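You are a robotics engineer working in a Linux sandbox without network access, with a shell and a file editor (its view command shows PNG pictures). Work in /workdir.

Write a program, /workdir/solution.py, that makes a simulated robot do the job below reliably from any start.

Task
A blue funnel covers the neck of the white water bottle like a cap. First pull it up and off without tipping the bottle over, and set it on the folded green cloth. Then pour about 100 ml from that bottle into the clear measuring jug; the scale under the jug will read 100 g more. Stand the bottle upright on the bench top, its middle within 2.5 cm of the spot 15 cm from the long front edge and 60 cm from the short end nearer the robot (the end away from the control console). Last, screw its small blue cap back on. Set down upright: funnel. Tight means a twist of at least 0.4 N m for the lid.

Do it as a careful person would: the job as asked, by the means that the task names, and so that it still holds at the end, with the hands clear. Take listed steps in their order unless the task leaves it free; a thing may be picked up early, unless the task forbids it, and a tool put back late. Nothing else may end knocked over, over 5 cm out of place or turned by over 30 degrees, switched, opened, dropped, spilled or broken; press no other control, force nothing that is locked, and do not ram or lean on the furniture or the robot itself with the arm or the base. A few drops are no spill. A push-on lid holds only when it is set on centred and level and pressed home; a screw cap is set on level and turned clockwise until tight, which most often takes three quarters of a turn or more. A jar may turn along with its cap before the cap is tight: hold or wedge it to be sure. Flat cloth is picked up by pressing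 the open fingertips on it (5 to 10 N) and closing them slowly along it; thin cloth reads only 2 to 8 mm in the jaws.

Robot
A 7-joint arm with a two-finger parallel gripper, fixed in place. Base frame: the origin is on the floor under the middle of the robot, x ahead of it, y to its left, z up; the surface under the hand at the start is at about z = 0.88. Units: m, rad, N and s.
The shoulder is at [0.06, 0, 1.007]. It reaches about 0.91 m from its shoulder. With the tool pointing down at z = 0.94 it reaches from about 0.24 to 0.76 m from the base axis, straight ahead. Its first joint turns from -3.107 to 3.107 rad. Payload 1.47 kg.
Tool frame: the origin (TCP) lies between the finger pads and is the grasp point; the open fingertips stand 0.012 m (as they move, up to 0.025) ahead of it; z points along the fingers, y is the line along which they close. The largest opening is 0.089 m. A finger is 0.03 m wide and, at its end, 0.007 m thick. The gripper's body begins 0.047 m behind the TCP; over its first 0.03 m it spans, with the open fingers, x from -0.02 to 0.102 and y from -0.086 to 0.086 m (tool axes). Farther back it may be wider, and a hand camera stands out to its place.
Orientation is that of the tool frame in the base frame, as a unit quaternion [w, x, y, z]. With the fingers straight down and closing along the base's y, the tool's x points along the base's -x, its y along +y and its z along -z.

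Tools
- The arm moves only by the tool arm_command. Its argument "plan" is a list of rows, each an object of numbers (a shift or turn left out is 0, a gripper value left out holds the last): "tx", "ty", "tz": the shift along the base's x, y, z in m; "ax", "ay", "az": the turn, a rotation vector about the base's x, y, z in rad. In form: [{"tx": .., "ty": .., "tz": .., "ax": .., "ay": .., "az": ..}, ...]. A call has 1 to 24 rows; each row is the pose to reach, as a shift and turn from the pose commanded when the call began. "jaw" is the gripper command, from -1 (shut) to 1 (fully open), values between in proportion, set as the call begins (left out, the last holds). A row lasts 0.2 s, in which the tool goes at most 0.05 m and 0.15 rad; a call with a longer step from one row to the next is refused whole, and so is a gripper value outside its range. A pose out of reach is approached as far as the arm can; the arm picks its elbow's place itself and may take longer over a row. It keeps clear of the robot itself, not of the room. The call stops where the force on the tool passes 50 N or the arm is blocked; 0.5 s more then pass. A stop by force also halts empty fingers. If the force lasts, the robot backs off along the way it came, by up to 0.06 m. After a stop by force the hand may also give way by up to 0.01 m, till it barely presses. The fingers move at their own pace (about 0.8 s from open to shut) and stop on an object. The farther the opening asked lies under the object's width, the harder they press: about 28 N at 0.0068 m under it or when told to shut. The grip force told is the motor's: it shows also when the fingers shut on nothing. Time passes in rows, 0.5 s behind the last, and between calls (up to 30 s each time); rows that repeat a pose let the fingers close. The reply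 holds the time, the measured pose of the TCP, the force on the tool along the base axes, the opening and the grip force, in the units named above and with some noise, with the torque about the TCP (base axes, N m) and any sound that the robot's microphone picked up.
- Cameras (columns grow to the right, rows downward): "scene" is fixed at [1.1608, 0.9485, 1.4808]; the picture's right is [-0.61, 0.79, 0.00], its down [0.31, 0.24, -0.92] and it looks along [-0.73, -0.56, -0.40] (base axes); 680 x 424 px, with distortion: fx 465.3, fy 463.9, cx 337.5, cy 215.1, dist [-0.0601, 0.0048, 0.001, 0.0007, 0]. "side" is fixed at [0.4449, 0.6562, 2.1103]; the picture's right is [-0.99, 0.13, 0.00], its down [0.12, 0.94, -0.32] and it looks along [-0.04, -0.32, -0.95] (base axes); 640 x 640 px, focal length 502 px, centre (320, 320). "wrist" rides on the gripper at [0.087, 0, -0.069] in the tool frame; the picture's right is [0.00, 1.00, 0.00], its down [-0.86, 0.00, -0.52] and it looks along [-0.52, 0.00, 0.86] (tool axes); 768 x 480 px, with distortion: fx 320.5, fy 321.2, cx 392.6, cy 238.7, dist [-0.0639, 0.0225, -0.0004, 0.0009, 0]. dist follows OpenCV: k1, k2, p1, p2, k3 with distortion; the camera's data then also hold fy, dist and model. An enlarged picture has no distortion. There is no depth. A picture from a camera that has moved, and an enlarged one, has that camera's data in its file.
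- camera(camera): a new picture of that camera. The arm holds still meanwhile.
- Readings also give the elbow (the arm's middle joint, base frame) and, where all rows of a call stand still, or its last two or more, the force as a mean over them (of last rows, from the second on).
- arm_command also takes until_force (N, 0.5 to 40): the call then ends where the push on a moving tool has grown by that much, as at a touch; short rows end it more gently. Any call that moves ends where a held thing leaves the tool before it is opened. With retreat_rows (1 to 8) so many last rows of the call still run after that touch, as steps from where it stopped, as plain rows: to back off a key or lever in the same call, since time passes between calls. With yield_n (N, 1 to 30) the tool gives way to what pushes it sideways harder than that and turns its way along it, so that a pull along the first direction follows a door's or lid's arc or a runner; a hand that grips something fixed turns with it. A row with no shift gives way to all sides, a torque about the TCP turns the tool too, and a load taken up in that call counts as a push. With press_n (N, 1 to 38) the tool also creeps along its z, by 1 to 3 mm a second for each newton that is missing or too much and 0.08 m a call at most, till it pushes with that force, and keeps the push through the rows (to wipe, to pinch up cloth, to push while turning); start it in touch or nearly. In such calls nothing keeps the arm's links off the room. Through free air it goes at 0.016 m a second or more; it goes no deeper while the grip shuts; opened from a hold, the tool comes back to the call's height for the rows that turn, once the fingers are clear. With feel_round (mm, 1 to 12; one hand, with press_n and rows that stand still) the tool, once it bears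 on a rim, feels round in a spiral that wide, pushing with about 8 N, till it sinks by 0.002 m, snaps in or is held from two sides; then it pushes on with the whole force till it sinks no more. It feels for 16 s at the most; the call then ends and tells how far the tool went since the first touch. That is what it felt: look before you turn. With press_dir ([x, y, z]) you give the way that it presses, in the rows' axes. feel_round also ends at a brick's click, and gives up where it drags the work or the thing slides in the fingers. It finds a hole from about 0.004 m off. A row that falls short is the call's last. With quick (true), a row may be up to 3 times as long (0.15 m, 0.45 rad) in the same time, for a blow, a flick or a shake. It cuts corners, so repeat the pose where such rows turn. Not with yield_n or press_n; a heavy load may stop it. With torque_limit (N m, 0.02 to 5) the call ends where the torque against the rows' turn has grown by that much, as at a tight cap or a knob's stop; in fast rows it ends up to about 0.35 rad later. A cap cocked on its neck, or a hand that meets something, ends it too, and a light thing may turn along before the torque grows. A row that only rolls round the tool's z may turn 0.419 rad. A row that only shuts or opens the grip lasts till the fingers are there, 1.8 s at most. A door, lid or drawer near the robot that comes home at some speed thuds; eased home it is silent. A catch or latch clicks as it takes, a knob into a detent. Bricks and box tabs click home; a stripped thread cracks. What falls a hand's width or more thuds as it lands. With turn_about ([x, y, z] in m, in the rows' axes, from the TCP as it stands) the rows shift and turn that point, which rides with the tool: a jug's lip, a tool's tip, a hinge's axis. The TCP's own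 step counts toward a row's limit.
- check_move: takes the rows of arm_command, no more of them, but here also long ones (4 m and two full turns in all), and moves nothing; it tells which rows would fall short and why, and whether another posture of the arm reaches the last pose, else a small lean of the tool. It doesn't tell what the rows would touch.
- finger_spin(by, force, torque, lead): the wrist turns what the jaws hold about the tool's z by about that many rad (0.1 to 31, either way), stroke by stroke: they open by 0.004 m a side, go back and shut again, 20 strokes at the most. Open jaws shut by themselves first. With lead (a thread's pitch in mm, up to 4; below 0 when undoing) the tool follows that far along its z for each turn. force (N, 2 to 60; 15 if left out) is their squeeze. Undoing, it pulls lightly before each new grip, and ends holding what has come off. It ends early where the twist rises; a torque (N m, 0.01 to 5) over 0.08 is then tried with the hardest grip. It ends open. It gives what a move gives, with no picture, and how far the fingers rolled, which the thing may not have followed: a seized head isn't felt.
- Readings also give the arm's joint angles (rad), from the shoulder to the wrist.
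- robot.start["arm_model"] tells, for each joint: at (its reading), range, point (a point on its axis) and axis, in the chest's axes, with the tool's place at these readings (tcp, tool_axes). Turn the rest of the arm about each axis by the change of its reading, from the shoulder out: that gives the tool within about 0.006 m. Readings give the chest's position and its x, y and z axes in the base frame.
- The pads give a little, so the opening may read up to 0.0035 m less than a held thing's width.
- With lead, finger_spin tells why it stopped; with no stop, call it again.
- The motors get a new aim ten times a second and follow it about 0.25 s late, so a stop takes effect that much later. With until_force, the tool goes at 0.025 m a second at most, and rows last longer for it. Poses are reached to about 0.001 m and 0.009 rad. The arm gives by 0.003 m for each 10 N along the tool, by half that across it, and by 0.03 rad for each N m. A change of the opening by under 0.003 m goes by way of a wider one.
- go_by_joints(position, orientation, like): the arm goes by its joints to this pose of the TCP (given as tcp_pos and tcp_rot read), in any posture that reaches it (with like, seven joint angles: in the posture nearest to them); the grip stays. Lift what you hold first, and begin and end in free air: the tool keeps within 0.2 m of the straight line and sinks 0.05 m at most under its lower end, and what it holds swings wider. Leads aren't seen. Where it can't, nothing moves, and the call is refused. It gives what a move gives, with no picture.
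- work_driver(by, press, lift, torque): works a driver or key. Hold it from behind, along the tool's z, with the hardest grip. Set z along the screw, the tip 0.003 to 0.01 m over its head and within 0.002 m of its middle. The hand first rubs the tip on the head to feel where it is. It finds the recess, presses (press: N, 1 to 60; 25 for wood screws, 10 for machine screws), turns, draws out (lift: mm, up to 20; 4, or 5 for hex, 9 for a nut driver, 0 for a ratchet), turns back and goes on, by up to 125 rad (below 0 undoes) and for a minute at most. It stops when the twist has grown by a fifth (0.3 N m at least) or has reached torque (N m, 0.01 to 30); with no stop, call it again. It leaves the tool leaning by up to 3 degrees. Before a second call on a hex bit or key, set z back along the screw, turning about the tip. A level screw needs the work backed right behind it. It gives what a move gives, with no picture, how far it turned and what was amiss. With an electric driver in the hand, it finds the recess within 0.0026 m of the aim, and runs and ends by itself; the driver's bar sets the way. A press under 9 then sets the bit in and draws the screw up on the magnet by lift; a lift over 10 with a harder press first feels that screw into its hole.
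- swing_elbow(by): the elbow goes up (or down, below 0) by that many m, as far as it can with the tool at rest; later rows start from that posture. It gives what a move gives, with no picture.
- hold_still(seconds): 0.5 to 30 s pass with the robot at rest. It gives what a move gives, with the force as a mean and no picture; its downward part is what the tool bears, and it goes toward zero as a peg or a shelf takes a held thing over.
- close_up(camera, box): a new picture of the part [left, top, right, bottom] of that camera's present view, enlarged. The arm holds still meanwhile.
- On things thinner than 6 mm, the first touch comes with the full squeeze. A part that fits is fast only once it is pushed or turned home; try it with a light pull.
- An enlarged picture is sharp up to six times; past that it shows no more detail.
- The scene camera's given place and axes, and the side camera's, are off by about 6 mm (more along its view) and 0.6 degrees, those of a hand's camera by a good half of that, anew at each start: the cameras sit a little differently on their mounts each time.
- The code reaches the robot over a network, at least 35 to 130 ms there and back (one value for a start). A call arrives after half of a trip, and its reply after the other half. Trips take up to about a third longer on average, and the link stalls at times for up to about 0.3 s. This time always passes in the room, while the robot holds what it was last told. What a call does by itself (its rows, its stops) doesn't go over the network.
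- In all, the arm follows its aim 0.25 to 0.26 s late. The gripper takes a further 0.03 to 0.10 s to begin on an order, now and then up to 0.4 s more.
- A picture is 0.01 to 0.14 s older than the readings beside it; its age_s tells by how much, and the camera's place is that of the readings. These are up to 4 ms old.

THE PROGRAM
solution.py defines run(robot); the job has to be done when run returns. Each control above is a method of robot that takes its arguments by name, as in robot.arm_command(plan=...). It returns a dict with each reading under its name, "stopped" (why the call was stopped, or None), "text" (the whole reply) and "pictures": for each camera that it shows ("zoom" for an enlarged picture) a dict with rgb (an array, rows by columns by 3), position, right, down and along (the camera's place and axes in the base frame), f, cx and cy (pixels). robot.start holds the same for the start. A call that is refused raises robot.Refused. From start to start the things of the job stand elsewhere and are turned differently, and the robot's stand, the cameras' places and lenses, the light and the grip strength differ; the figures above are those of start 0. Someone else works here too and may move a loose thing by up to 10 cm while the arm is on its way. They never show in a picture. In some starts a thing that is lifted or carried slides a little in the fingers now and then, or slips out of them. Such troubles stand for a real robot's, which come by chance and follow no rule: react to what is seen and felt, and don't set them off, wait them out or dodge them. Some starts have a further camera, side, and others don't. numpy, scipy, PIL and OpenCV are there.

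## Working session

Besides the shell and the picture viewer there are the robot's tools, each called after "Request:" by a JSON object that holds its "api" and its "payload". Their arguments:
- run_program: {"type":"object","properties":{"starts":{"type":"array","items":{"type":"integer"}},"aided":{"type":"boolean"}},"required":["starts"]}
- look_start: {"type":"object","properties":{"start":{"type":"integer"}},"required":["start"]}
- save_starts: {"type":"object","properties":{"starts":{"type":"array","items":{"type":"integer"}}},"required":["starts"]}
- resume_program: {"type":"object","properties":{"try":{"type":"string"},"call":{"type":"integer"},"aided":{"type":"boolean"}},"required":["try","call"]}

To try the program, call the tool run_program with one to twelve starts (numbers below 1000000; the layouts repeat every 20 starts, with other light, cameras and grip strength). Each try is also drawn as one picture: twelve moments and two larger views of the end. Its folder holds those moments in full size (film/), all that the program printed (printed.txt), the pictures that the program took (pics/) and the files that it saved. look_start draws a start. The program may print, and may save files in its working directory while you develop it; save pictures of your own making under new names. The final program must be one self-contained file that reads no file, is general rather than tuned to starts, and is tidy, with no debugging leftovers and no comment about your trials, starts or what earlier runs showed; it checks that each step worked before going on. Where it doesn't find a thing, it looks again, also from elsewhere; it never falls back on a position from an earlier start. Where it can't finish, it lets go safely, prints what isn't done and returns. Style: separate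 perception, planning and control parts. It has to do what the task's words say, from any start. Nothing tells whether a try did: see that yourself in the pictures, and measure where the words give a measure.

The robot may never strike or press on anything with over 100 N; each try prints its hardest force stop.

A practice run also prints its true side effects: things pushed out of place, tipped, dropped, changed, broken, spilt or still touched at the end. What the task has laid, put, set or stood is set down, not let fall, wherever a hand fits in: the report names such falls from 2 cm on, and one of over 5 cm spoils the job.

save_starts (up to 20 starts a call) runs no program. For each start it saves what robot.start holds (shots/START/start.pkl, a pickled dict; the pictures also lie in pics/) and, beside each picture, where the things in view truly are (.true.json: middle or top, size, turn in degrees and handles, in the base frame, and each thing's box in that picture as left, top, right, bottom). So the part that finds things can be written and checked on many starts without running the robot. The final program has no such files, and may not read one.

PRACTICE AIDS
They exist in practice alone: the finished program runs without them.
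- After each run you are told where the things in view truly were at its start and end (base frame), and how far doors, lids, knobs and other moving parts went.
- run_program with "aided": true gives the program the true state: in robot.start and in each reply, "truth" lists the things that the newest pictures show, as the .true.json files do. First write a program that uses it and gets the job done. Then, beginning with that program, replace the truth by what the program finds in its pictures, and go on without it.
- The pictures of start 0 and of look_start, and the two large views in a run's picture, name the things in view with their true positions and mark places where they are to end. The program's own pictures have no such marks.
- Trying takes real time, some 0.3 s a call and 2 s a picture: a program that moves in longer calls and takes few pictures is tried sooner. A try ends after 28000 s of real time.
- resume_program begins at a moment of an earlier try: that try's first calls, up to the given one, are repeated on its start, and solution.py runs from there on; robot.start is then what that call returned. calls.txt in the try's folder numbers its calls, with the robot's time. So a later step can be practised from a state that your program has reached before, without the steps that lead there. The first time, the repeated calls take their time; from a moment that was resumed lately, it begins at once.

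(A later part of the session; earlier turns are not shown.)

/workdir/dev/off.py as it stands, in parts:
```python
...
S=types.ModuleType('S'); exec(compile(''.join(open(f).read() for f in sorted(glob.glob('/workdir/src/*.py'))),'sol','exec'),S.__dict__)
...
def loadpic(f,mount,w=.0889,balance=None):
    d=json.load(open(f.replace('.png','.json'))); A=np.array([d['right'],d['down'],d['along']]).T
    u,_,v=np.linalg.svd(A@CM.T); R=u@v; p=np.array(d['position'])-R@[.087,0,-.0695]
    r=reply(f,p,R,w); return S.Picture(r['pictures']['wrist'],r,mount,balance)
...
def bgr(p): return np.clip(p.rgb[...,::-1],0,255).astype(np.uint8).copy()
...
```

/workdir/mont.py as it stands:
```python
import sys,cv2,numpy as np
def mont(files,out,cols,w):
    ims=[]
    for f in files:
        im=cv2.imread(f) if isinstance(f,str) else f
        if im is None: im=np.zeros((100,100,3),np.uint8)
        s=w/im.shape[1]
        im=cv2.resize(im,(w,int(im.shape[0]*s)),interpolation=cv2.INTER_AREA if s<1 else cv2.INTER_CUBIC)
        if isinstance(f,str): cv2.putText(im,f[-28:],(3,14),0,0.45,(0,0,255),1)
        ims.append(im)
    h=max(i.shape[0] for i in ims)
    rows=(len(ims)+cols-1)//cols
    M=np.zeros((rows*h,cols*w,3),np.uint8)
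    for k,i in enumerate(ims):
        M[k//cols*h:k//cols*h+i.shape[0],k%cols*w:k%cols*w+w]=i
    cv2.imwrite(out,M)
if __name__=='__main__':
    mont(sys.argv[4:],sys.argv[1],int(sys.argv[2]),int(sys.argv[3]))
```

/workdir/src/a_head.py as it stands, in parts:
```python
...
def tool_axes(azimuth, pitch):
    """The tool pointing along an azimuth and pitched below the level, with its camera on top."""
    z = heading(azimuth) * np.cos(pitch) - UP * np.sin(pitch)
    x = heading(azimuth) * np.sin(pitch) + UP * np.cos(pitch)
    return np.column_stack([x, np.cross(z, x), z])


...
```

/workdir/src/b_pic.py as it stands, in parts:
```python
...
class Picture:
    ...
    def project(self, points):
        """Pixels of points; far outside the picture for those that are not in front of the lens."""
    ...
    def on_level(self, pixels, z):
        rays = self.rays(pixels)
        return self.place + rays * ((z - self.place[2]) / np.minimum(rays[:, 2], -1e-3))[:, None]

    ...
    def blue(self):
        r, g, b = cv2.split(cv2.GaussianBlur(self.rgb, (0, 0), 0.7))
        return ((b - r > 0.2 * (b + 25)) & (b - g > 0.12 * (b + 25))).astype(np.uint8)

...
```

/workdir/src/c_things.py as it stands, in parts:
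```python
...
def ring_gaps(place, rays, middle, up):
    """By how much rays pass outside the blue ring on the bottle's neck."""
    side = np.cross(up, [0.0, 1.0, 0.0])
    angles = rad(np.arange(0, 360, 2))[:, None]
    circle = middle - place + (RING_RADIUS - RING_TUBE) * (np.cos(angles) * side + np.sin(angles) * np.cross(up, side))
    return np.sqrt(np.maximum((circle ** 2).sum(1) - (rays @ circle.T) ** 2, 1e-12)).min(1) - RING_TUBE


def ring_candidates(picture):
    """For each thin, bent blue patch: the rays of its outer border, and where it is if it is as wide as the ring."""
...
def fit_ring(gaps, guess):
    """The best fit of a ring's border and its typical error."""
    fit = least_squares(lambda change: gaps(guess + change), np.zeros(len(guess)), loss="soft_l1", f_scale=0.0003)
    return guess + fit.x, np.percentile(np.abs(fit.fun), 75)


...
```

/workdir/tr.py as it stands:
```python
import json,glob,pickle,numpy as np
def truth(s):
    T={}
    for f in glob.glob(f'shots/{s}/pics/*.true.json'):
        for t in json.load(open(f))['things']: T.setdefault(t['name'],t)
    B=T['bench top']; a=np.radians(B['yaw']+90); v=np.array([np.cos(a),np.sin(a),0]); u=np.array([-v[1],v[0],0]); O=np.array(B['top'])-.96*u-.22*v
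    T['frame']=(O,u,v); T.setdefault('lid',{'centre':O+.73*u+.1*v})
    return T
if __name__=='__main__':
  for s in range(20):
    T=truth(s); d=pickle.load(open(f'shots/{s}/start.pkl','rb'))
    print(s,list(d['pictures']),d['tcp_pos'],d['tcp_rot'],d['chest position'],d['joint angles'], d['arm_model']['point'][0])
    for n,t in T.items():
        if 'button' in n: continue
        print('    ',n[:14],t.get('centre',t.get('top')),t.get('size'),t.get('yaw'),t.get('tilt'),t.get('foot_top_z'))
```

```bash
cd /workdir; sed -n '88,154p;190,364p' runs/016_start0/log.txt | grep -v -E '^ [0-9]+ (close_up|camera)' | cut -c1-190
```

```text
== pick_bottle
== enter
 49 go_by 0  96.2  [0.4202, 0.2261, 1.1897] F [-0.8, -0.1, 0.5] Tz 0.0 w 0.0885 q [ 0.2 -0.4  0.8  2.2 -1.2  1.5  1.9] 
 50 hold_ 0 {'seconds': 0.5} 97.3  [0.4201, 0.2258, 1.1896] F [0.12, 0.07, -0.01] Tz 0.02 w 0.0885 q [ 0.2 -0.4  0.8  2.2 -1.2  1.5  1.9] 
 51 check every row is in reach
   way 1.34 [ 0.2 -0.3  0.8  2.2 -1.2  1.5  1.9] 
   > find_bottle None
== search bottle
== enter
 53 go_by 0  100.8  [0.3482, 0.1017, 1.1816] F [-0.6, -0.5, 0.1] Tz -0.02 w 0.0885 q [ 0.3 -0.9  0.   2.3  0.   1.2 -0. ] 
 54 hold_ 0 {'seconds': 0.5} 102.0  [0.3482, 0.1017, 1.1816] F [0.03, 0.09, 0.25] Tz 0.0 w 0.0885 q [ 0.3 -0.9  0.   2.3  0.   1.2 -0. ] 
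   way 2.65 [ 0.3 -0.9 -0.   2.3  0.   1.2 -0. ] 
   > find_bottle [0.5119 0.1604 0.88  ]
== enter
 56 go_by 0  105.5  [0.4191, 0.2264, 1.1899] F [0.1, -0.9, 0.1] Tz 0.02 w 0.0885 q [ 0.2 -0.4  0.8  2.2 -1.2  1.5  1.9] 
 57 hold_ 0 {'seconds': 0.5} 106.6  [0.4202, 0.2257, 1.1898] F [0.06, -0.25, 0.01] Tz 0.01 w 0.0885 q [ 0.2 -0.4  0.8  2.2 -1.2  1.5  1.9] 
 58 check every row is in reach
   way 1.34 [ 0.2 -0.3  0.8  2.2 -1.2  1.5  1.9] 
   > find_bottle [0.5124 0.1596 0.88  ]
 60 arm_c 5  108.6  [0.4182, 0.2252, 1.0995] F [-0.06, -0.05, -0.53] Tz 0.0 w 0.0885 q [ 0.2 -0.2  0.9  2.3 -1.3  1.6  2.2] 
   > find_bottle None
 62 arm_c 5  110.5  [0.4221, 0.2276, 1.1882] F [-0.1, -0.09, -0.13] Tz 0.02 w 0.0885 q [ 0.2 -0.3  0.8  2.2 -1.2  1.5  1.9] 
== search bottle
== enter
 63 go_by 0  113.6  [0.3481, 0.1018, 1.1819] F [0.6, -0.3, 0.1] Tz -0.01 w 0.0885 q [ 0.3 -0.9  0.   2.3  0.   1.2 -0. ] 
 64 hold_ 0 {'seconds': 0.5} 114.7  [0.3482, 0.1018, 1.1818] F [0.14, 0.01, 0.15] Tz -0.01 w 0.0885 q [ 0.3 -0.9  0.   2.3  0.   1.2  0. ] 
   way 2.65 [ 0.3 -0.9 -0.   2.3  0.   1.2 -0. ] 
   > find_bottle [0.5119 0.1605 0.88  ]
== enter
 66 go_by 0  118.8  [0.4195, 0.2265, 1.1892] F [0.3, 0.6, 0.3] Tz -0.02 w 0.0889 q [ 0.2 -0.3  0.8  2.2 -1.2  1.5  1.9] 
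 67 hold_ 0 {'seconds': 0.5} 119.9  [0.4194, 0.2261, 1.1893] F [-0.01, -0.24, 0.17] Tz -0.01 w 0.0883 q [ 0.2 -0.4  0.8  2.2 -1.2  1.5  1.9] 
 68 check every row is in reach
   way 1.34 [ 0.2 -0.3  0.8  2.2 -1.2  1.5  1.9] 
   > find_bottle [0.5121 0.1598 0.88  ]
 70 arm_c 4  121.8  [0.4217, 0.2265, 1.1003] F [0.29, 0.39, -0.71] Tz -0.01 w 0.0883 q [ 0.2 -0.2  0.9  2.3 -1.3  1.6  2.2] 
   > find_bottle [0.5122 0.1597 0.88  ]
 72 arm_c 24 {'until_force': 2.5} 127.6  [0.4445, 0.2065, 0.9861] F [0.2, -0.1, 0.5] Tz -0.02 w 0.0883 q [ 0.2  0.2  0.9  2.4 -1.5  1.7  2.5] 
 73 arm_c 4 {'until_force': 2.5} 129.1  [0.4469, 0.2045, 0.9757] F [0.07, -0.26, 0.0] Tz 0.0 w 0.0883 q [ 0.2  0.2  0.9  2.4 -1.5  1.7  2.5] 
   > find_bottle [0.5141 0.1579 0.88  ]
 75 arm_c 18 {'until_force': 2.5} 133.6  [0.5111, 0.1604, 0.9703] F [0.28, 0.0, 0.33] Tz 0.01 w 0.0888 q [ 0.1  0.2  0.8  2.4 -1.7  1.6  2.5] 
 76 arm_c 3 {'jaw': -1.0} 135.2  [0.5107, 0.1603, 0.9706] F [0.33, 0.38, 0.17] Tz -0.01 w 0.0693 q [ 0.1  0.2  0.8  2.4 -1.7  1.6  2.5] 
     TRUTH rinse water bottle [0.51, 0.161, 0.974] yaw 103.0 tilt 0
 77 hold_ 0 {'seconds': 0.5} 136.4  [0.5107, 0.1603, 0.9706] F [0.76, 0.25, -0.39] Tz -0.02 w 0.0693 q [ 0.1  0.2  0.8  2.4 -1.7  1.6  2.5] 
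   > find_held_ring (array([ 0.0798,  0.0024, -0.0058]), np.float64(0.04517538097069464))
 79 arm_c 3  137.9  [0.5091, 0.1602, 0.9995] F [-0.25, 0.06, -4.53] Tz -0.02 w 0.0693 q [ 0.1  0.1  0.8  2.4 -1.6  1.5  2.5] 
     TRUTH rinse water bottle [0.508, 0.161, 1.003] yaw 103.0 tilt 0
   > find_held_ring None
!! pick_bottle the bottle is not seen in the hand
!! pour_water the bottle is not seen in the hand
== let_go
 81 arm_c 23 {'until_force': 3.0} 142.4 stopped in row 18: the force on the tool changed by as much as was asked; the commanded pose now lies on the row's line, as far along as the tool got 
     TRUTH rinse water bottle [0.51, 0.161, 0.974] yaw 103.0 tilt 0
 82 arm_c 3 {'jaw': 1.0} 144.1  [0.5105, 0.1607, 0.9703] F [-0.26, -0.09, -0.4] Tz 0.02 w 0.0888 q [ 0.1  0.2  0.8  2.4 -1.7  1.6  2.5] 
 83 arm_c 4  145.5  [0.4466, 0.2073, 0.9783] F [0.6, -0.5, 0.2] Tz 0.0 w 0.0888 q [ 0.2  0.2  0.9  2.4 -1.5  1.7  2.5] 
 84 check every row is in reach
 85 arm_c 7  147.7  [0.4462, 0.2062, 1.1815] F [0.12, 0.25, 0.5] Tz -0.02 w 0.0888 q [ 0.2 -0.3  0.8  2.2 -1.3  1.4  2. ] 
 86 arm_c 3 {'jaw': 1.0} 149.0  [0.4462, 0.2062, 1.1813] F [0.0, -0.06, -0.07] Tz -0.03 w 0.0888 q [ 0.2 -0.3  0.8  2.2 -1.3  1.4  2. ] 
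 105 hold_ 0 {'seconds': 0.5} 177.8  [0.5094, 0.1599, 0.9689] F [0.41, 0.29, 0.26] Tz -0.02 w 0.0695 q [ 0.1  0.2  0.8  2.4 -1.7  1.6  2.5] 
   > find_held_ring (array([ 0.0816,  0.0026, -0.0053]), np.float64(0.041837767575355914))
 107 arm_c 4  179.5  [0.5081, 0.1596, 0.9999] F [-0.16, -0.16, -4.33] Tz 0.01 w 0.0695 q [ 0.   0.1  0.8  2.4 -1.6  1.5  2.5] 
     TRUTH rinse water bottle [0.508, 0.16, 1.005] yaw 102.0 tilt 0
   > find_held_ring (array([ 0.0816,  0.0025, -0.0052]), np.float64(0.04928648579397866))
 109 arm_c 7  181.8  [0.5088, 0.1609, 1.1464] F [0.23, 0.18, -4.22] Tz 0.02 w 0.0695 q [ 0.  -0.3  0.7  2.3 -1.4  1.3  2.1] 
     TRUTH rinse water bottle [0.509, 0.161, 1.151] yaw 102.0 tilt 0
== choose
 110 check every row is in reach
   way 1.39 [ 0.  -0.3  0.7  2.3 -1.4  1.3  2.1] (-55, 28)
 111 arm_c 5  183.8  [0.5239, 0.1, 1.1423] F [0.11, -0.2, -4.43] Tz 0.0 w 0.0695 q [ 0.  -0.5  0.5  2.5 -1.6  0.8  2.1] 
     TRUTH rinse water bottle [0.524, 0.1, 1.147] yaw 111.0 tilt 0
   > find_held_ring (array([ 0.0818,  0.0022, -0.0057]), np.float64(0.041902707587020645))
   > find_jug [ 0.539  -0.1019  1.043 ]
== tip_out
 113 arm_c 19  188.5  [0.4603, -0.0141, 1.0809] F [0.42, 0.08, -4.55] Tz -0.03 w 0.0695 q [ 0.5 -0.8 -0.4  2.6 -0.6  0.7  1.2] 
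     TRUTH rinse water bottle [0.462, -0.018, 1.084] yaw 99.0 tilt 60
 114 hold_ 0 {'seconds': 12.0} 201.2  [0.4605, -0.0141, 1.0807] F [-0.01, -0.06, -4.45] Tz 0.01 w 0.0695 q [ 0.5 -0.8 -0.4  2.6 -0.6  0.7  1.2] 
   > find_held_ring (array([ 0.0827,  0.002 , -0.0067]), np.float64(0.03733843402051262))
   > read_scale 160
 117 hold_ 0 {'seconds': 0.5} 202.7  [0.4605, -0.0141, 1.0807] F [-0.24, 0.02, -4.38] Tz 0.01 w 0.0695 q [ 0.5 -0.8 -0.4  2.6 -0.6  0.7  1.2] 
 118 arm_c 1  203.6  [0.4581, -0.0127, 1.0782] F [-0.4, -0.5, -4.3] Tz 0.01 w 0.0695 q [ 0.5 -0.8 -0.4  2.6 -0.5  0.8  1.2] 
     TRUTH rinse water bottle [0.46, -0.016, 1.081] yaw 97.0 tilt 62
   > read_scale 160
 120 hold_ 0 {'seconds': 0.5} 204.9  [0.4582, -0.0126, 1.0782] F [0.14, -0.41, -4.38] Tz 0.01 w 0.0695 q [ 0.5 -0.8 -0.4  2.6 -0.5  0.8  1.2] 
 121 arm_c 1  205.8  [0.4579, -0.0121, 1.0757] F [0.4, -0.2, -5.1] Tz -0.05 w 0.0695 q [ 0.5 -0.8 -0.5  2.6 -0.5  0.8  1.2] 
     TRUTH rinse water bottle [0.46, -0.016, 1.078] yaw 95.0 tilt 64
   > read_scale 160
 123 hold_ 0 {'seconds': 0.5} 207.1  [0.4578, -0.0122, 1.0756] F [-0.03, 0.06, -4.29] Tz -0.02 w 0.0695 q [ 0.5 -0.8 -0.5  2.6 -0.5  0.8  1.2] 
 124 arm_c 1  207.9  [0.4563, -0.0116, 1.0734] F [-0.3, 0.2, -4.1] Tz -0.02 w 0.0695 q [ 0.5 -0.8 -0.5  2.5 -0.5  0.8  1.2] 
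     TRUTH rinse water bottle [0.459, -0.015, 1.076] yaw 94.0 tilt 66
   > read_scale 160
 126 hold_ 0 {'seconds': 0.5} 209.3  [0.4566, -0.0114, 1.0743] F [0.07, 0.1, -4.35] Tz 0.01 w 0.0695 q [ 0.5 -0.8 -0.5  2.5 -0.5  0.8  1.2] 
 127 arm_c 1  210.1  [0.457, -0.011, 1.0725] F [-0.2, -0.4, -4.5] Tz 0.0 w 0.0695 q [ 0.5 -0.8 -0.5  2.5 -0.5  0.8  1.2] 
     TRUTH rinse water bottle [0.459, -0.015, 1.075] yaw 91.0 tilt 68
   > read_scale 160
 129 hold_ 0 {'seconds': 0.5} 211.5  [0.4569, -0.0111, 1.0724] F [-0.18, 0.04, -4.34] Tz -0.02 w 0.0695 q [ 0.5 -0.8 -0.5  2.5 -0.5  0.8  1.2] 
 130 arm_c 1  212.3  [0.4568, -0.01, 1.0708] F [0.3, 0.2, -4.9] Tz 0.01 w 0.0695 q [ 0.6 -0.8 -0.5  2.5 -0.4  0.8  1.1] 
     TRUTH rinse water bottle [0.459, -0.014, 1.073] yaw 89.0 tilt 70
   > read_scale 160
 132 hold_ 0 {'seconds': 0.5} 213.7  [0.4568, -0.01, 1.0709] F [-0.15, 0.02, -4.72] Tz -0.01 w 0.0695 q [ 0.6 -0.8 -0.5  2.5 -0.4  0.8  1.1] 
 133 arm_c 1  214.5  [0.4562, -0.0084, 1.0754] F [0.3, -0.2, -4.8] Tz -0.01 w 0.0695 q [ 0.6 -0.8 -0.5  2.5 -0.4  0.8  1.1] 
     TRUTH rinse water bottle [0.459, -0.012, 1.077] yaw 87.0 tilt 72
   > read_scale 160
 135 hold_ 0 {'seconds': 0.5} 215.8  [0.4562, -0.0085, 1.0752] F [-0.06, 0.16, -4.41] Tz 0.01 w 0.0695 q [ 0.6 -0.8 -0.5  2.5 -0.4  0.8  1.1] 
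 136 arm_c 1  216.7  [0.4557, -0.0082, 1.0782] F [-0.2, 0.6, -4.0] Tz -0.01 w 0.0695 q [ 0.6 -0.8 -0.5  2.5 -0.4  0.9  1.1] 
     TRUTH rinse water bottle [0.458, -0.012, 1.08] yaw 83.0 tilt 74
   > read_scale 160
 138 hold_ 0 {'seconds': 0.5} 218.1  [0.4558, -0.0082, 1.0786] F [0.12, -0.14, -4.59] Tz 0.03 w 0.0695 q [ 0.6 -0.8 -0.5  2.5 -0.4  0.9  1.1] 
 139 arm_c 1  219.0  [0.4556, -0.0093, 1.0817] F [0.7, 0.5, -4.4] Tz 0.01 w 0.0695 q [ 0.6 -0.8 -0.6  2.4 -0.3  0.9  1.1] 
     TRUTH rinse water bottle [0.458, -0.013, 1.083] yaw 80.0 tilt 76
   > read_scale 160
 141 hold_ 0 {'seconds': 0.5} 220.5  [0.4555, -0.0093, 1.0815] F [-0.08, 0.0, -4.68] Tz 0.02 w 0.0695 q [ 0.6 -0.8 -0.6  2.4 -0.3  0.9  1.1] 
 142 arm_c 1  221.4  [0.4556, -0.0089, 1.0854] F [0.3, 0.0, -4.5] Tz 0.02 w 0.0695 q [ 0.6 -0.8 -0.6  2.4 -0.3  0.9  1.1] 
     TRUTH rinse water bottle [0.458, -0.013, 1.087] yaw 75.0 tilt 78
   > read_scale 160
 144 hold_ 0 {'seconds': 0.5} 222.7  [0.4555, -0.0089, 1.0853] F [0.25, -0.11, -4.54] Tz -0.02 w 0.0695 q [ 0.6 -0.8 -0.6  2.4 -0.3  0.9  1.1] 
 145 arm_c 1  223.5  [0.4552, -0.0078, 1.0888] F [0.6, 0.1, -3.9] Tz 0.01 w 0.0695 q [ 0.6 -0.8 -0.6  2.4 -0.3  1.   1.1] 
     TRUTH rinse water bottle [0.458, -0.012, 1.09] yaw 70.0 tilt 80
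   > read_scale 165
 147 hold_ 0 {'seconds': 0.5} 225.0  [0.4551, -0.0078, 1.0885] F [-0.07, -0.05, -4.31] Tz 0.03 w 0.0695 q [ 0.6 -0.8 -0.6  2.4 -0.3  1.   1.1] 
 148 arm_c 1  225.9  [0.4552, -0.0077, 1.0906] F [-0.2, -0.4, -3.9] Tz 0.0 w 0.0695 q [ 0.6 -0.8 -0.6  2.4 -0.3  1.   1.1] 
     TRUTH rinse water bottle [0.458, -0.012, 1.092] yaw 67.0 tilt 81
   > read_scale 185
 150 hold_ 0 {'seconds': 0.5} 227.2  [0.4552, -0.0078, 1.0908] F [0.07, 0.05, -3.98] Tz 0.01 w 0.0695 q [ 0.6 -0.8 -0.6  2.4 -0.3  1.   1.1] 
 151 arm_c 1  228.1  [0.4556, -0.0094, 1.0929] F [-0.2, 0.6, -4.0] Tz 0.0 w 0.0695 q [ 0.7 -0.8 -0.6  2.4 -0.3  1.   1.1] 
     TRUTH rinse water bottle [0.458, -0.014, 1.094] yaw 65.0 tilt 82
   > read_scale 202
 153 hold_ 0 {'seconds': 0.5} 229.4  [0.4554, -0.0093, 1.0928] F [0.34, -0.23, -4.22] Tz 0.02 w 0.0695 q [ 0.7 -0.8 -0.6  2.4 -0.3  1.   1.1] 
 154 arm_c 1  230.3  [0.4562, -0.008, 1.0945] F [-0.1, -0.6, -3.9] Tz 0.01 w 0.0695 q [ 0.7 -0.8 -0.6  2.4 -0.2  1.   1.1] 
     TRUTH rinse water bottle [0.459, -0.012, 1.095] yaw 61.0 tilt 83
   > read_scale 219
 156 hold_ 0 {'seconds': 0.5} 231.6  [0.4558, -0.0087, 1.0941] F [0.17, -0.32, -3.9] Tz -0.03 w 0.0695 q [ 0.7 -0.8 -0.6  2.4 -0.2  1.   1.1] 
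 157 arm_c 1  232.4  [0.4552, -0.0074, 1.0948] F [0.7, -0.1, -3.7] Tz 0.03 w 0.0695 q [ 0.7 -0.8 -0.6  2.3 -0.2  1.   1.1] 
   > read_scale 239
 159 hold_ 0 {'seconds': 0.5} 233.8  [0.4553, -0.0074, 1.0951] F [0.18, -0.43, -3.78] Tz 0.03 w 0.0695 q [ 0.7 -0.8 -0.6  2.3 -0.2  1.   1.1] 
 160 arm_c 1  234.6  [0.4551, -0.0087, 1.0949] F [0.0, -0.2, -3.8] Tz 0.01 w 0.0695 q [ 0.7 -0.8 -0.6  2.4 -0.2  1.   1.1] 
   > read_scale 248
 162 hold_ 0 {'seconds': 0.5} 235.9  [0.4552, -0.0086, 1.095] F [-0.1, -0.21, -3.76] Tz 0.03 w 0.0695 q [ 0.7 -0.8 -0.6  2.4 -0.2  1.   1.1] 
 163 arm_c 1  236.8  [0.4554, -0.0086, 1.0948] F [-0.3, 0.1, -3.8] Tz 0.05 w 0.0695 q [ 0.7 -0.8 -0.6  2.3 -0.2  1.   1.1] 
   > read_scale 258
 165 hold_ 0 {'seconds': 0.5} 238.1  [0.4555, -0.0085, 1.095] F [0.13, 0.24, -3.53] Tz 0.03 w 0.0695 q [ 0.7 -0.8 -0.6  2.3 -0.2  1.   1.1] 
 166 arm_c 3  239.4  [0.4541, -0.0074, 1.086] F [-0.08, -0.06, -3.79] Tz 0.03 w 0.0695 q [ 0.6 -0.8 -0.6  2.4 -0.3  0.9  1.1] 
     TRUTH rinse water bottle [0.457, -0.012, 1.087] yaw 74.0 tilt 78
 167 hold_ 0 {'seconds': 2.0} 242.0  [0.454, -0.0073, 1.0859] F [-0.15, 0.11, -3.61] Tz -0.01 w 0.0695 q [ 0.6 -0.8 -0.6  2.4 -0.3  0.9  1.1] 
   > read_scale 259
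 169 hold_ 0 {'seconds': 0.5} 243.3  [0.454, -0.0073, 1.0859] F [-0.14, 0.01, -3.33] Tz -0.01 w 0.0695 q [ 0.6 -0.8 -0.6  2.4 -0.3  0.9  1.1] 
 170 arm_c 23  248.6  [0.5275, 0.0988, 1.1443] F [0.05, 0.47, -2.9] Tz 0.04 w 0.0695 q [-0.1 -0.5  0.5  2.5 -1.6  0.8  2.1] 
     TRUTH rinse water bottle [0.527, 0.099, 1.149] yaw 111.0 tilt 0
== stand_bottle
== choose
 171 check every row is in reach
   way 1.5 [-0.1 -0.5  0.5  2.5 -1.6  0.8  2.1] 
 172 arm_c 12  251.8  [0.5331, 0.24, 1.0167] F [0.01, -0.25, -3.83] Tz 0.0 w 0.0695 q [ 0.1  0.2  0.9  2.2 -1.7  1.6  2.4] 
     TRUTH rinse water bottle [0.533, 0.24, 1.022] yaw 110.0 tilt 0
   > find_held_ring (array([ 0.0809,  0.0023, -0.0143]), np.float64(0.1351439997669418))
 174 arm_c 3  253.4  [0.532, 0.241, 0.9887] F [0.03, 0.25, -3.87] Tz -0.02 w 0.0695 q [ 0.   0.3  1.   2.2 -1.7  1.5  2.4] 
     TRUTH rinse water bottle [0.532, 0.241, 0.994] yaw 109.0 tilt 5
 175 arm_c 21 {'until_force': 5.0} 256.6 stopped in row 13: the force on the tool changed by as much as was asked; the commanded pose now lies on the row's line, as far along as the tool got
     TRUTH rinse water bottle [0.532, 0.241, 0.976] yaw 109.0 tilt 5
 176 arm_c 3 {'jaw': 1.0} 258.2  [0.5311, 0.242, 0.9714] F [-0.8, 0.62, 0.56] Tz -0.02 w 0.0887 q [ 0.   0.3  0.9  2.2 -1.7  1.5  2.4] 
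     TRUTH rinse water bottle [0.525, 0.244, 0.974] yaw 109.0 tilt 0
 177 arm_c 8  260.5  [0.4673, 0.2757, 0.9846] F [-0.36, 0.02, 0.02] Tz 0.02 w 0.0887 q [ 0.1  0.3  1.   2.2 -1.6  1.7  2.4] 
 178 arm_c 7  262.6  [0.4347, 0.2924, 1.1876] F [0.12, 0.2, 0.56] Tz -0.03 w 0.0887 q [ 0.1 -0.2  1.   2.1 -1.3  1.5  2. ] 
   > find_bottle [0.526  0.2414 0.88  ]
== screw_cap
== set_cap_on
== pick_cap
 180 arm_c 3 {'jaw': 0.1910112359550562} 264.4  [0.4347, 0.2924, 1.188] F [0.05, 0.0, 0.04] Tz 0.01 w 0.0528 q [ 0.1 -0.2  1.   2.1 -1.3  1.5  2. ] 
== search cap
== enter
 181 go_by 0  267.5  [0.3495, 0.2532, 1.182] F [-0.2, -0.3, -1.6] Tz 0.0 w 0.0528 q [ 0.7 -0.7  0.   2.2  0.   1.1 -0. ] 
 182 hold_ 0 {'seconds': 0.5} 268.7  [0.3496, 0.2533, 1.1821] F [0.2, -0.02, -0.08] Tz 0.03 w 0.0528 q [ 0.7 -0.7  0.   2.2  0.   1.1 -0. ] 
   way 2.37 [ 0.7 -0.7 -0.   2.2  0.   1.1 -0. ] 
   > find_cap [0.4809 0.3677 0.88  ]
== enter
 184 go_by 0  272.5  [0.4815, 0.3678, 1.1816] F [-0.3, -0.2, 0.3] Tz -0.01 w 0.0528 q [ 0.7  0.5 -0.   0.7  0.   1.9  1.6] 
 185 hold_ 0 {'seconds': 0.5} 273.6  [0.4815, 0.3676, 1.1819] F [-0.21, -0.15, -0.14] Tz 0.05 w 0.0528 q [ 0.7  0.5 -0.   0.7  0.   1.9  1.6] 
 186 check every row is in reach
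   way 1.39 [ 0.7  0.5 -0.   0.7  0.   1.9  1.6] 
 187 arm_c 4  275.2  [0.4798, 0.3679, 1.1032] F [0.31, -0.02, -0.26] Tz -0.02 w 0.0528 q [ 0.7  0.3 -0.   1.2 -0.   1.6  1.6] 
   > find_cap [0.4793 0.3677 0.88  ]
 189 arm_c 24  281.2  [0.4826, 0.3674, 1.1035] F [0.6, 1.4, -0.4] Tz -0.02 w 0.0528 q [ 0.4  0.3  0.4  1.2 -0.1  1.6 -1.5] 
 190 arm_c 2  282.2  [0.4826, 0.3673, 1.1035] F [-0.25, 0.0, -0.12] Tz 0.02 w 0.0528 q [ 0.4  0.3  0.4  1.2 -0.1  1.6 -1.5] 
   > find_cap [0.4815 0.368  0.88  ]
 192 arm_c 6  284.6  [0.4794, 0.3685, 0.9663] F [0.18, 0.27, -0.44] Tz -0.02 w 0.0528 q [ 0.4  0.3  0.4  1.7 -0.1  1.2 -1.5] 
   > find_cap [0.481  0.3683 0.88  ]
 194 arm_c 13 {'until_force': 2.5} 288.5  [0.4803, 0.3669, 0.9148] F [0.04, -0.01, -0.14] Tz -0.01 w 0.0528 q [ 0.4  0.4  0.4  1.8 -0.1  1.1 -1.5] 
 195 arm_c 13 {'until_force': 3.0} 290.9 stopped in row 9: the force on the tool changed by as much as was asked; the commanded pose now lies on the row's line, as far along as the tool got 
 196 arm_c 3  292.2  [0.4802, 0.3671, 0.9067] F [-0.19, 0.06, 0.26] Tz -0.01 w 0.0528 q [ 0.4  0.4  0.4  1.8 -0.1  1.  -1.5] 
 197 arm_c 3 {'jaw': -1.0} 293.8  [0.4802, 0.3672, 0.9066] F [0.01, 0.1, 0.01] Tz -0.03 w 0.0338 q [ 0.4  0.4  0.4  1.8 -0.1  1.  -1.5] 
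 198 hold_ 0 {'seconds': 0.5} 295.0  [0.4802, 0.3671, 0.9066] F [-0.11, -0.3, -0.23] Tz 0.0 w 0.0338 q [ 0.4  0.4  0.4  1.8 -0.1  1.  -1.5] 
 199 arm_c 10  297.6  [0.4808, 0.3676, 1.1189] F [-0.03, 0.09, 0.4] Tz 0.0 w 0.0338 q [ 0.4  0.4  0.4  1.2 -0.1  1.6 -1.5] 
     TRUTH lid [0.479, 0.369, 1.1] yaw -90.0 tilt 0
 200 arm_c 19  302.1  [0.5249, 0.2412, 1.1201] F [0.06, 0.09, 0.19] Tz -0.01 w 0.0338 q [ 0.4  0.2  0.1  1.4 -0.   1.6  0.5] 
     TRUTH lid [0.527, 0.241, 1.102] yaw 137.0 tilt 0
   > find_bottle [0.5244 0.2415 0.88  ]
 202 arm_c 24  307.8  [0.5269, 0.2415, 1.1192] F [0.9, 0.3, 0.6] Tz 0.02 w 0.0338 q [ 0.2  0.2  0.4  1.4 -0.1  1.6 -2.6] 
     TRUTH lid [0.525, 0.242, 1.101] yaw -44.0 tilt 0
 203 arm_c 2  308.9  [0.527, 0.2416, 1.1192] F [0.28, -0.18, 0.1] Tz 0.01 w 0.0338 q [ 0.2  0.2  0.4  1.4 -0.1  1.6 -2.6] 
   > find_bottle [0.5256 0.2433 0.88  ]
 205 arm_c 3  310.3  [0.5243, 0.2424, 1.098] F [0.24, 0.03, -0.42] Tz 0.02 w 0.0338 q [ 0.2  0.2  0.4  1.5 -0.1  1.5 -2.6] 
     TRUTH lid [0.522, 0.242, 1.079] yaw -44.0 tilt 0
real 881
```

View /workdir/runs/016_start0/film.png

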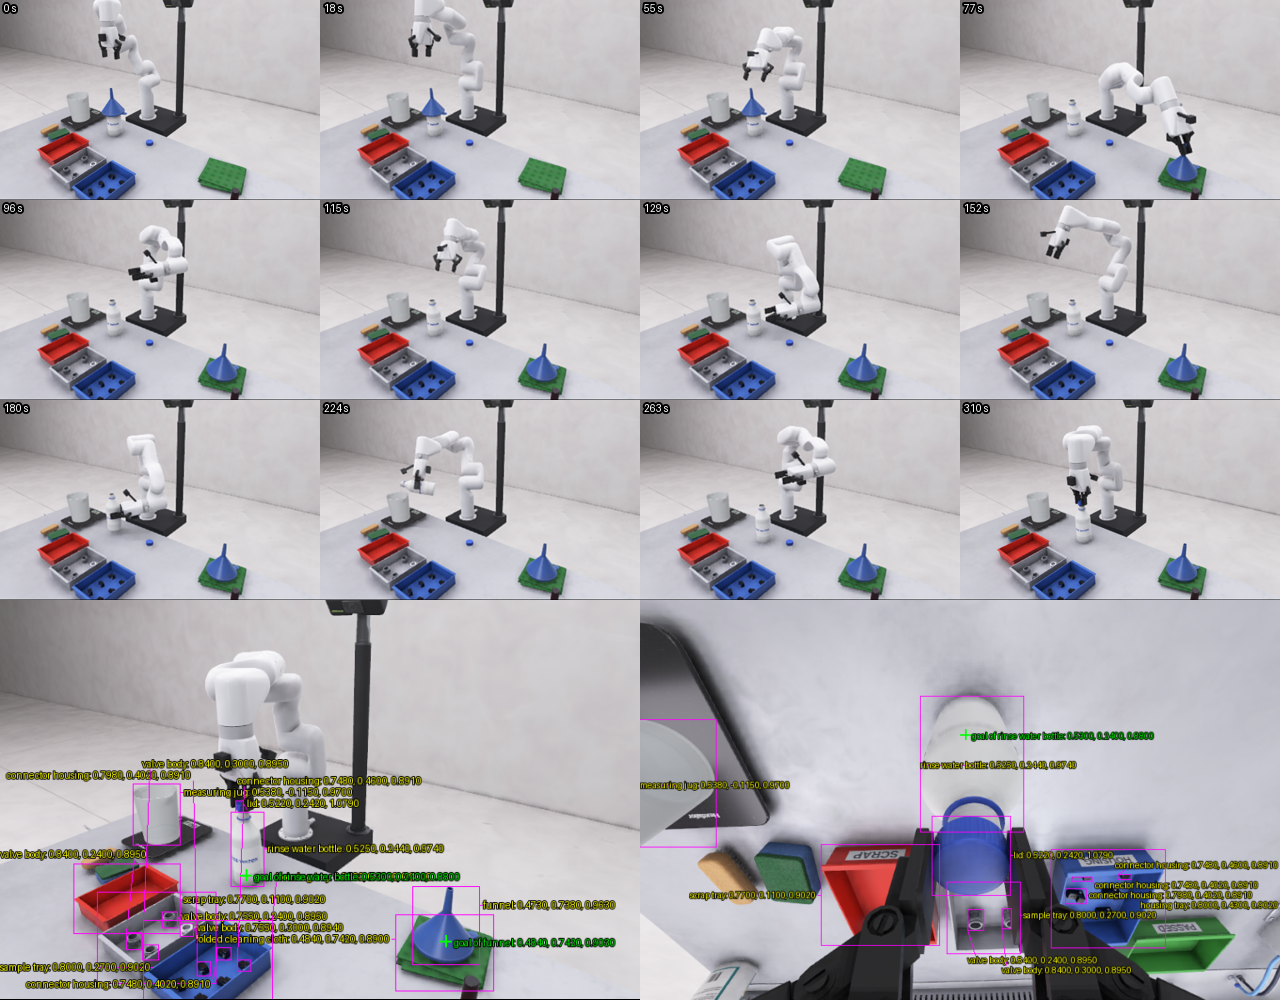

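```bash
cd /workdir; ls runs/016_start0/pics/*.png | xargs -n1 basename | tr '\n' ' '; echo; cat runs/016_start0/calls.txt | head -60 | tail -15 | cut -c1-150; grep -n -E 'find_bottle|held_ring|!!|read_scale|real' runs/016_start3/log.txt | cut -c1-120; grep -E 'TRUTH (lid|rinse)' runs/016_start3/log.txt | tail -12; python3 -c "
from tr import truth
t=truth(0); print(t['lid'] if 'lid' in t else t.keys())"
```

```text
000_scene.png 000_side.png 000_wrist.png 004_wrist.png 007_wrist.png 011_wrist.png 015_wrist.png 019_wrist.png 022_wrist.png 027_wrist.png 029_wrist.png 032_wrist.png 041_wrist.png 048_wrist.png 055_wrist.png 056_zoom.png 059_wrist.png 064_wrist.png 068_wrist.png 072_wrist.png 075_wrist.png 080_wrist.png 084_wrist.png 087_wrist.png 091_wrist.png 096_wrist.png 098_wrist.png 109_wrist.png 110_zoom.png 113_wrist.png 118_wrist.png 120_wrist.png 124_wrist.png 128_wrist.png 130_wrist.png 135_wrist.png 139_wrist.png 140_zoom.png 143_zoom.png 146_zoom.png 149_zoom.png 152_zoom.png 156_zoom.png 159_zoom.png 162_zoom.png 165_zoom.png 168_zoom.png 171_zoom.png 175_zoom.png 178_zoom.png 181_zoom.png 184_zoom.png 187_zoom.png 191_zoom.png 195_zoom.png 201_wrist.png 208_wrist.png 212_wrist.png 217_zoom.png 221_zoom.png 223_wrist.png 232_zoom.png 235_zoom.png 
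46 91.4 s go_by_joints
47 92.5 s hold_still
48 92.7 s camera
49 96.2 s go_by_joints
50 97.3 s hold_still
51 97.5 s check_move
52 97.6 s camera
53 100.8 s go_by_joints
54 102.0 s hold_still
55 102.1 s camera
56 105.5 s go_by_joints
57 106.6 s hold_still
58 106.8 s check_move
59 106.9 s camera
60 108.6 s arm_command
81:   > read_scale 160
88:   > find_bottle [0.5192 0.179  0.88  ]
96:   > find_bottle [0.5193 0.1787 0.88  ]
99:   > find_bottle None
107:   > find_bottle [0.5192 0.179  0.88  ]
114:   > find_bottle [0.5193 0.1787 0.88  ]
117:   > find_bottle [0.519 0.179 0.88 ]
121:   > find_bottle [0.5211 0.1823 0.88  ]
126:   > find_held_ring (array([ 0.081 , -0.0017, -0.0065]), np.float64(0.03943010940860445))
130:   > find_held_ring (array([ 0.0809, -0.001 , -0.0061]), np.float64(0.03750020071794021))
139:   > find_held_ring (array([ 0.0807, -0.0008, -0.0062]), np.float64(0.03661983597254509))
146:   > find_held_ring (array([ 0.0802, -0.0011, -0.0061]), np.float64(0.02583033615403893))
148:   > read_scale 160
153:   > read_scale 160
158:   > read_scale 160
163:   > read_scale 160
168:   > read_scale 160
173:   > read_scale 160
178:   > read_scale 160
183:   > read_scale 160
188:   > read_scale 160
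193:   > read_scale 160
198:   > read_scale 160
203:   > read_scale 174
208:   > read_scale 204
213:   > read_scale 225
217:   > read_scale 238
222:   > read_scale 246
227:   > read_scale 252
232:   > read_scale 256
236:   > read_scale 258
242:   > read_scale 253
247:   > read_scale 259
253:   > read_scale 260
264:   > find_held_ring (array([ 0.0811, -0.0002, -0.0059]), np.float64(0.03874780558221753))
273:   > find_bottle [0.4155 0.2639 0.88  ]
311:   > find_bottle [0.4143 0.2631 0.88  ]
316:   > find_bottle [0.4158 0.264  0.88  ]
319:real 827
     TRUTH rinse water bottle [0.543, -0.005, 1.093] yaw -73.0 tilt 83
     TRUTH rinse water bottle [0.543, -0.003, 1.095] yaw -73.0 tilt 83
     TRUTH rinse water bottle [0.543, -0.004, 1.086] yaw -67.0 tilt 79
     TRUTH rinse water bottle [0.467, 0.078, 1.151] yaw -30.0 tilt 1
     TRUTH rinse water bottle [0.418, 0.262, 1.023] yaw 16.0 tilt 1
     TRUTH rinse water bottle [0.417, 0.263, 0.994] yaw 16.0 tilt 0
     TRUTH rinse water bottle [0.415, 0.262, 0.974] yaw 16.0 tilt 0
     TRUTH lid [0.292, 0.321, 0.888] yaw -44.0 tilt 0
     TRUTH lid [0.295, 0.32, 1.101] yaw -44.0 tilt 0
     TRUTH lid [0.411, 0.264, 1.102] yaw 178.0 tilt 0
     TRUTH lid [0.417, 0.265, 1.101] yaw -2.0 tilt 0
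     TRUTH lid [0.417, 0.262, 1.08] yaw -1.0 tilt 1
{'centre': array([0.48, 0.37, 0.88])}
```

```bash
cd /workdir; P=runs/016_start0/pics; python3 mont.py v/a.png 3 640 $P/064_wrist.png $P/072_wrist.png $P/075_wrist.png $P/091_wrist.png $P/096_wrist.png $P/098_wrist.png $P/139_wrist.png $P/201_wrist.png $P/208_wrist.png
```

```text
(no output)
```

View /workdir/v/a.png

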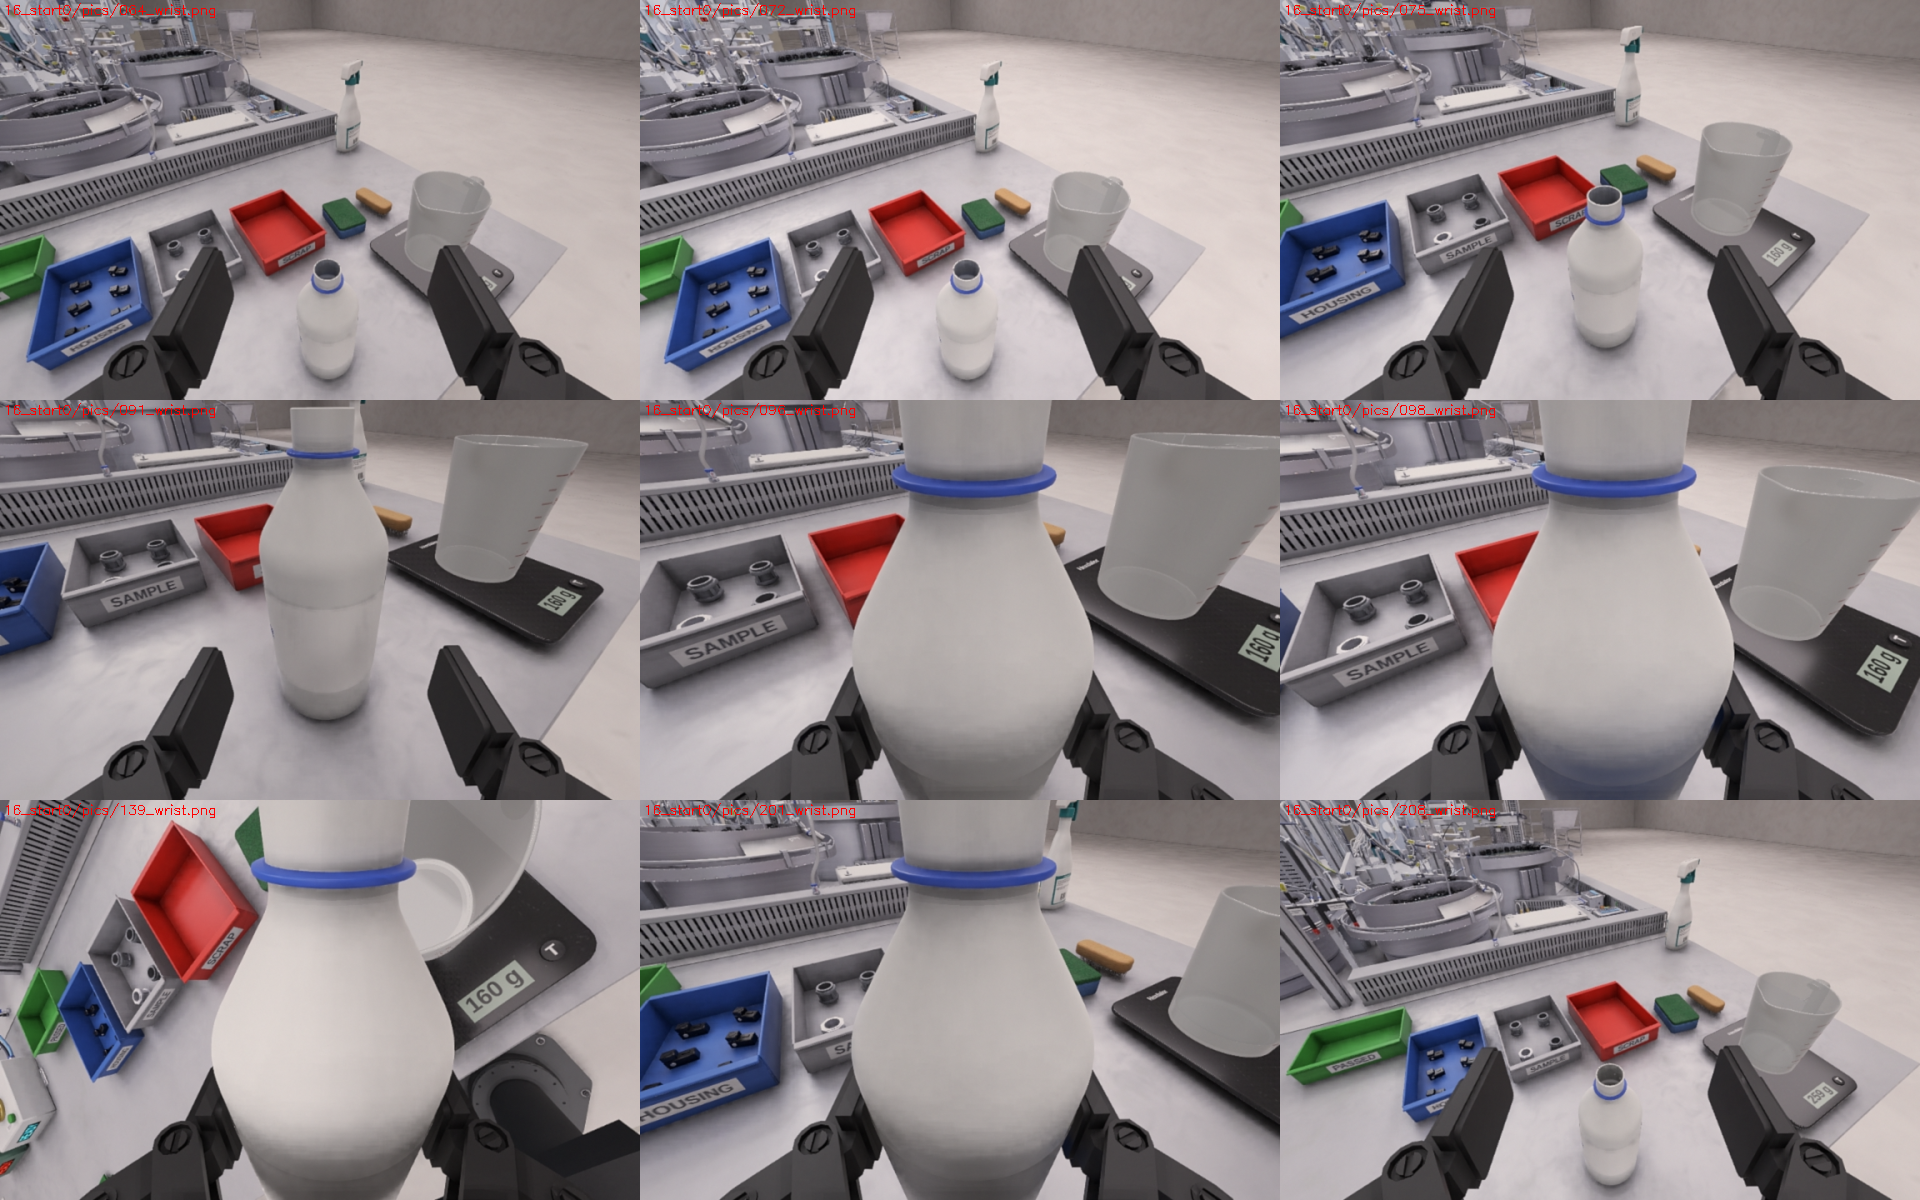

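```bash
cd /workdir; cat > dev/t20.py <<'E'
from off import *
P='/workdir/runs/016_start0/pics/'
out=[]
for n in '064 072 075 091 096 098 139 201 208'.split():
    p=loadpic(P+n+'_wrist.png',np.zeros(6),.0695 if n in '096 098 139 201' else .0889)
    print(n,p.balance)
    z=S.BENCH_Z+S.RING_HEIGHT
    for rays,m in S.ring_candidates(p):
        if n in '096 098 139 201':
            place=(p.place-p.tcp)@p.tool; mm=(m-p.tcp)@p.tool
            if abs(mm[1])<.012 and abs(mm[2])<.04: print('  ',len(rays),mm,S.fit_ring(lambda x:S.ring_gaps(place,rays@p.tool,x[:3],S.tool_axes(0.,x[3])[2]),np.r_[mm,.1]))
        else:
            drop=p.place[2]-z
            if abs(m[2]-z)<.06:
                g=p.on_level(p.project(m),z)[0,:2] if drop>.08 else m
                print('  ',len(rays),m,S.fit_ring(lambda x:S.ring_gaps(p.place,rays,np.r_[x,z][:3],S.UP),g))
    c={'064':(393,338),'072':(393,338),'075':(390,260),'091':(388,64),'208':(395,345)}.get(n,(400,95)); h=30 if n not in '096 098 139 201' else 110
    if n=='091': h=50
    im=bgr(p); k=480/(2*h)
    sl=(slice(max(c[1]-h*2//3,0),c[1]+h*2//3),slice(c[0]-h,c[0]+h))
    a=cv2.resize(im[sl],None,fx=k,fy=k,interpolation=cv2.INTER_NEAREST); b=cv2.resize(p.blue[sl],None,fx=k,fy=k,interpolation=cv2.INTER_NEAREST)
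    cv2.drawContours(a,cv2.findContours(b,cv2.RETR_LIST,cv2.CHAIN_APPROX_NONE)[0],-1,(0,0,255),1)
    out.append(cv2.resize(a,(480,320)))
cv2.imwrite('/workdir/v/a.png',np.vstack([np.hstack(out[i:i+3]) for i in (0,3,6)]))
E
cd dev; python3 t20.py
```

```text
064 [0.9896 1.0383 1.044 ]
   64 [0.5137 0.1587 1.0469] (array([0.5103, 0.1617]), np.float64(0.0008983501871158755))
072 [0.8879 0.936  0.936 ]
   65 [0.5126 0.159  1.051 ] (array([0.5133, 0.1585]), np.float64(0.0003876926426771045))
075 [0.9548 1.     0.9948]
091 [1.092  1.1377 1.131 ]
   109 [0.5119 0.16   1.0514] (array([0.5143, 0.1582, 1.0522]), np.float64(0.00021643276889015588))
096 [1.0857 1.131  1.131 ]
   125 [ 0.0808  0.0012 -0.0101] (array([ 0.0809,  0.0012, -0.0073,  0.0453]), np.float64(8.28237280708717e-05))
098 [1.0326 1.0734 1.0674]
   122 [ 0.0804  0.0012 -0.0099] (array([ 0.0889,  0.0012, -0.0371, -0.5876]), np.float64(0.0001907734729299968))
139 [1.0053 1.0556 1.0556]
   125 [ 0.082   0.0011 -0.0094] (array([ 0.0822,  0.0011, -0.0067,  0.0389]), np.float64(9.605390738579825e-05))
201 [1.0674 1.1111 1.1176]
   126 [ 0.082   0.0012 -0.0094] (array([ 0.0816,  0.0009, -0.0151,  0.1379]), np.float64(0.00010365856347315639))
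208 [0.9744 1.0215 1.0106]
   67 [0.5287 0.2393 1.0481] (array([0.527 , 0.2404]), np.float64(0.000396557444396532))
```

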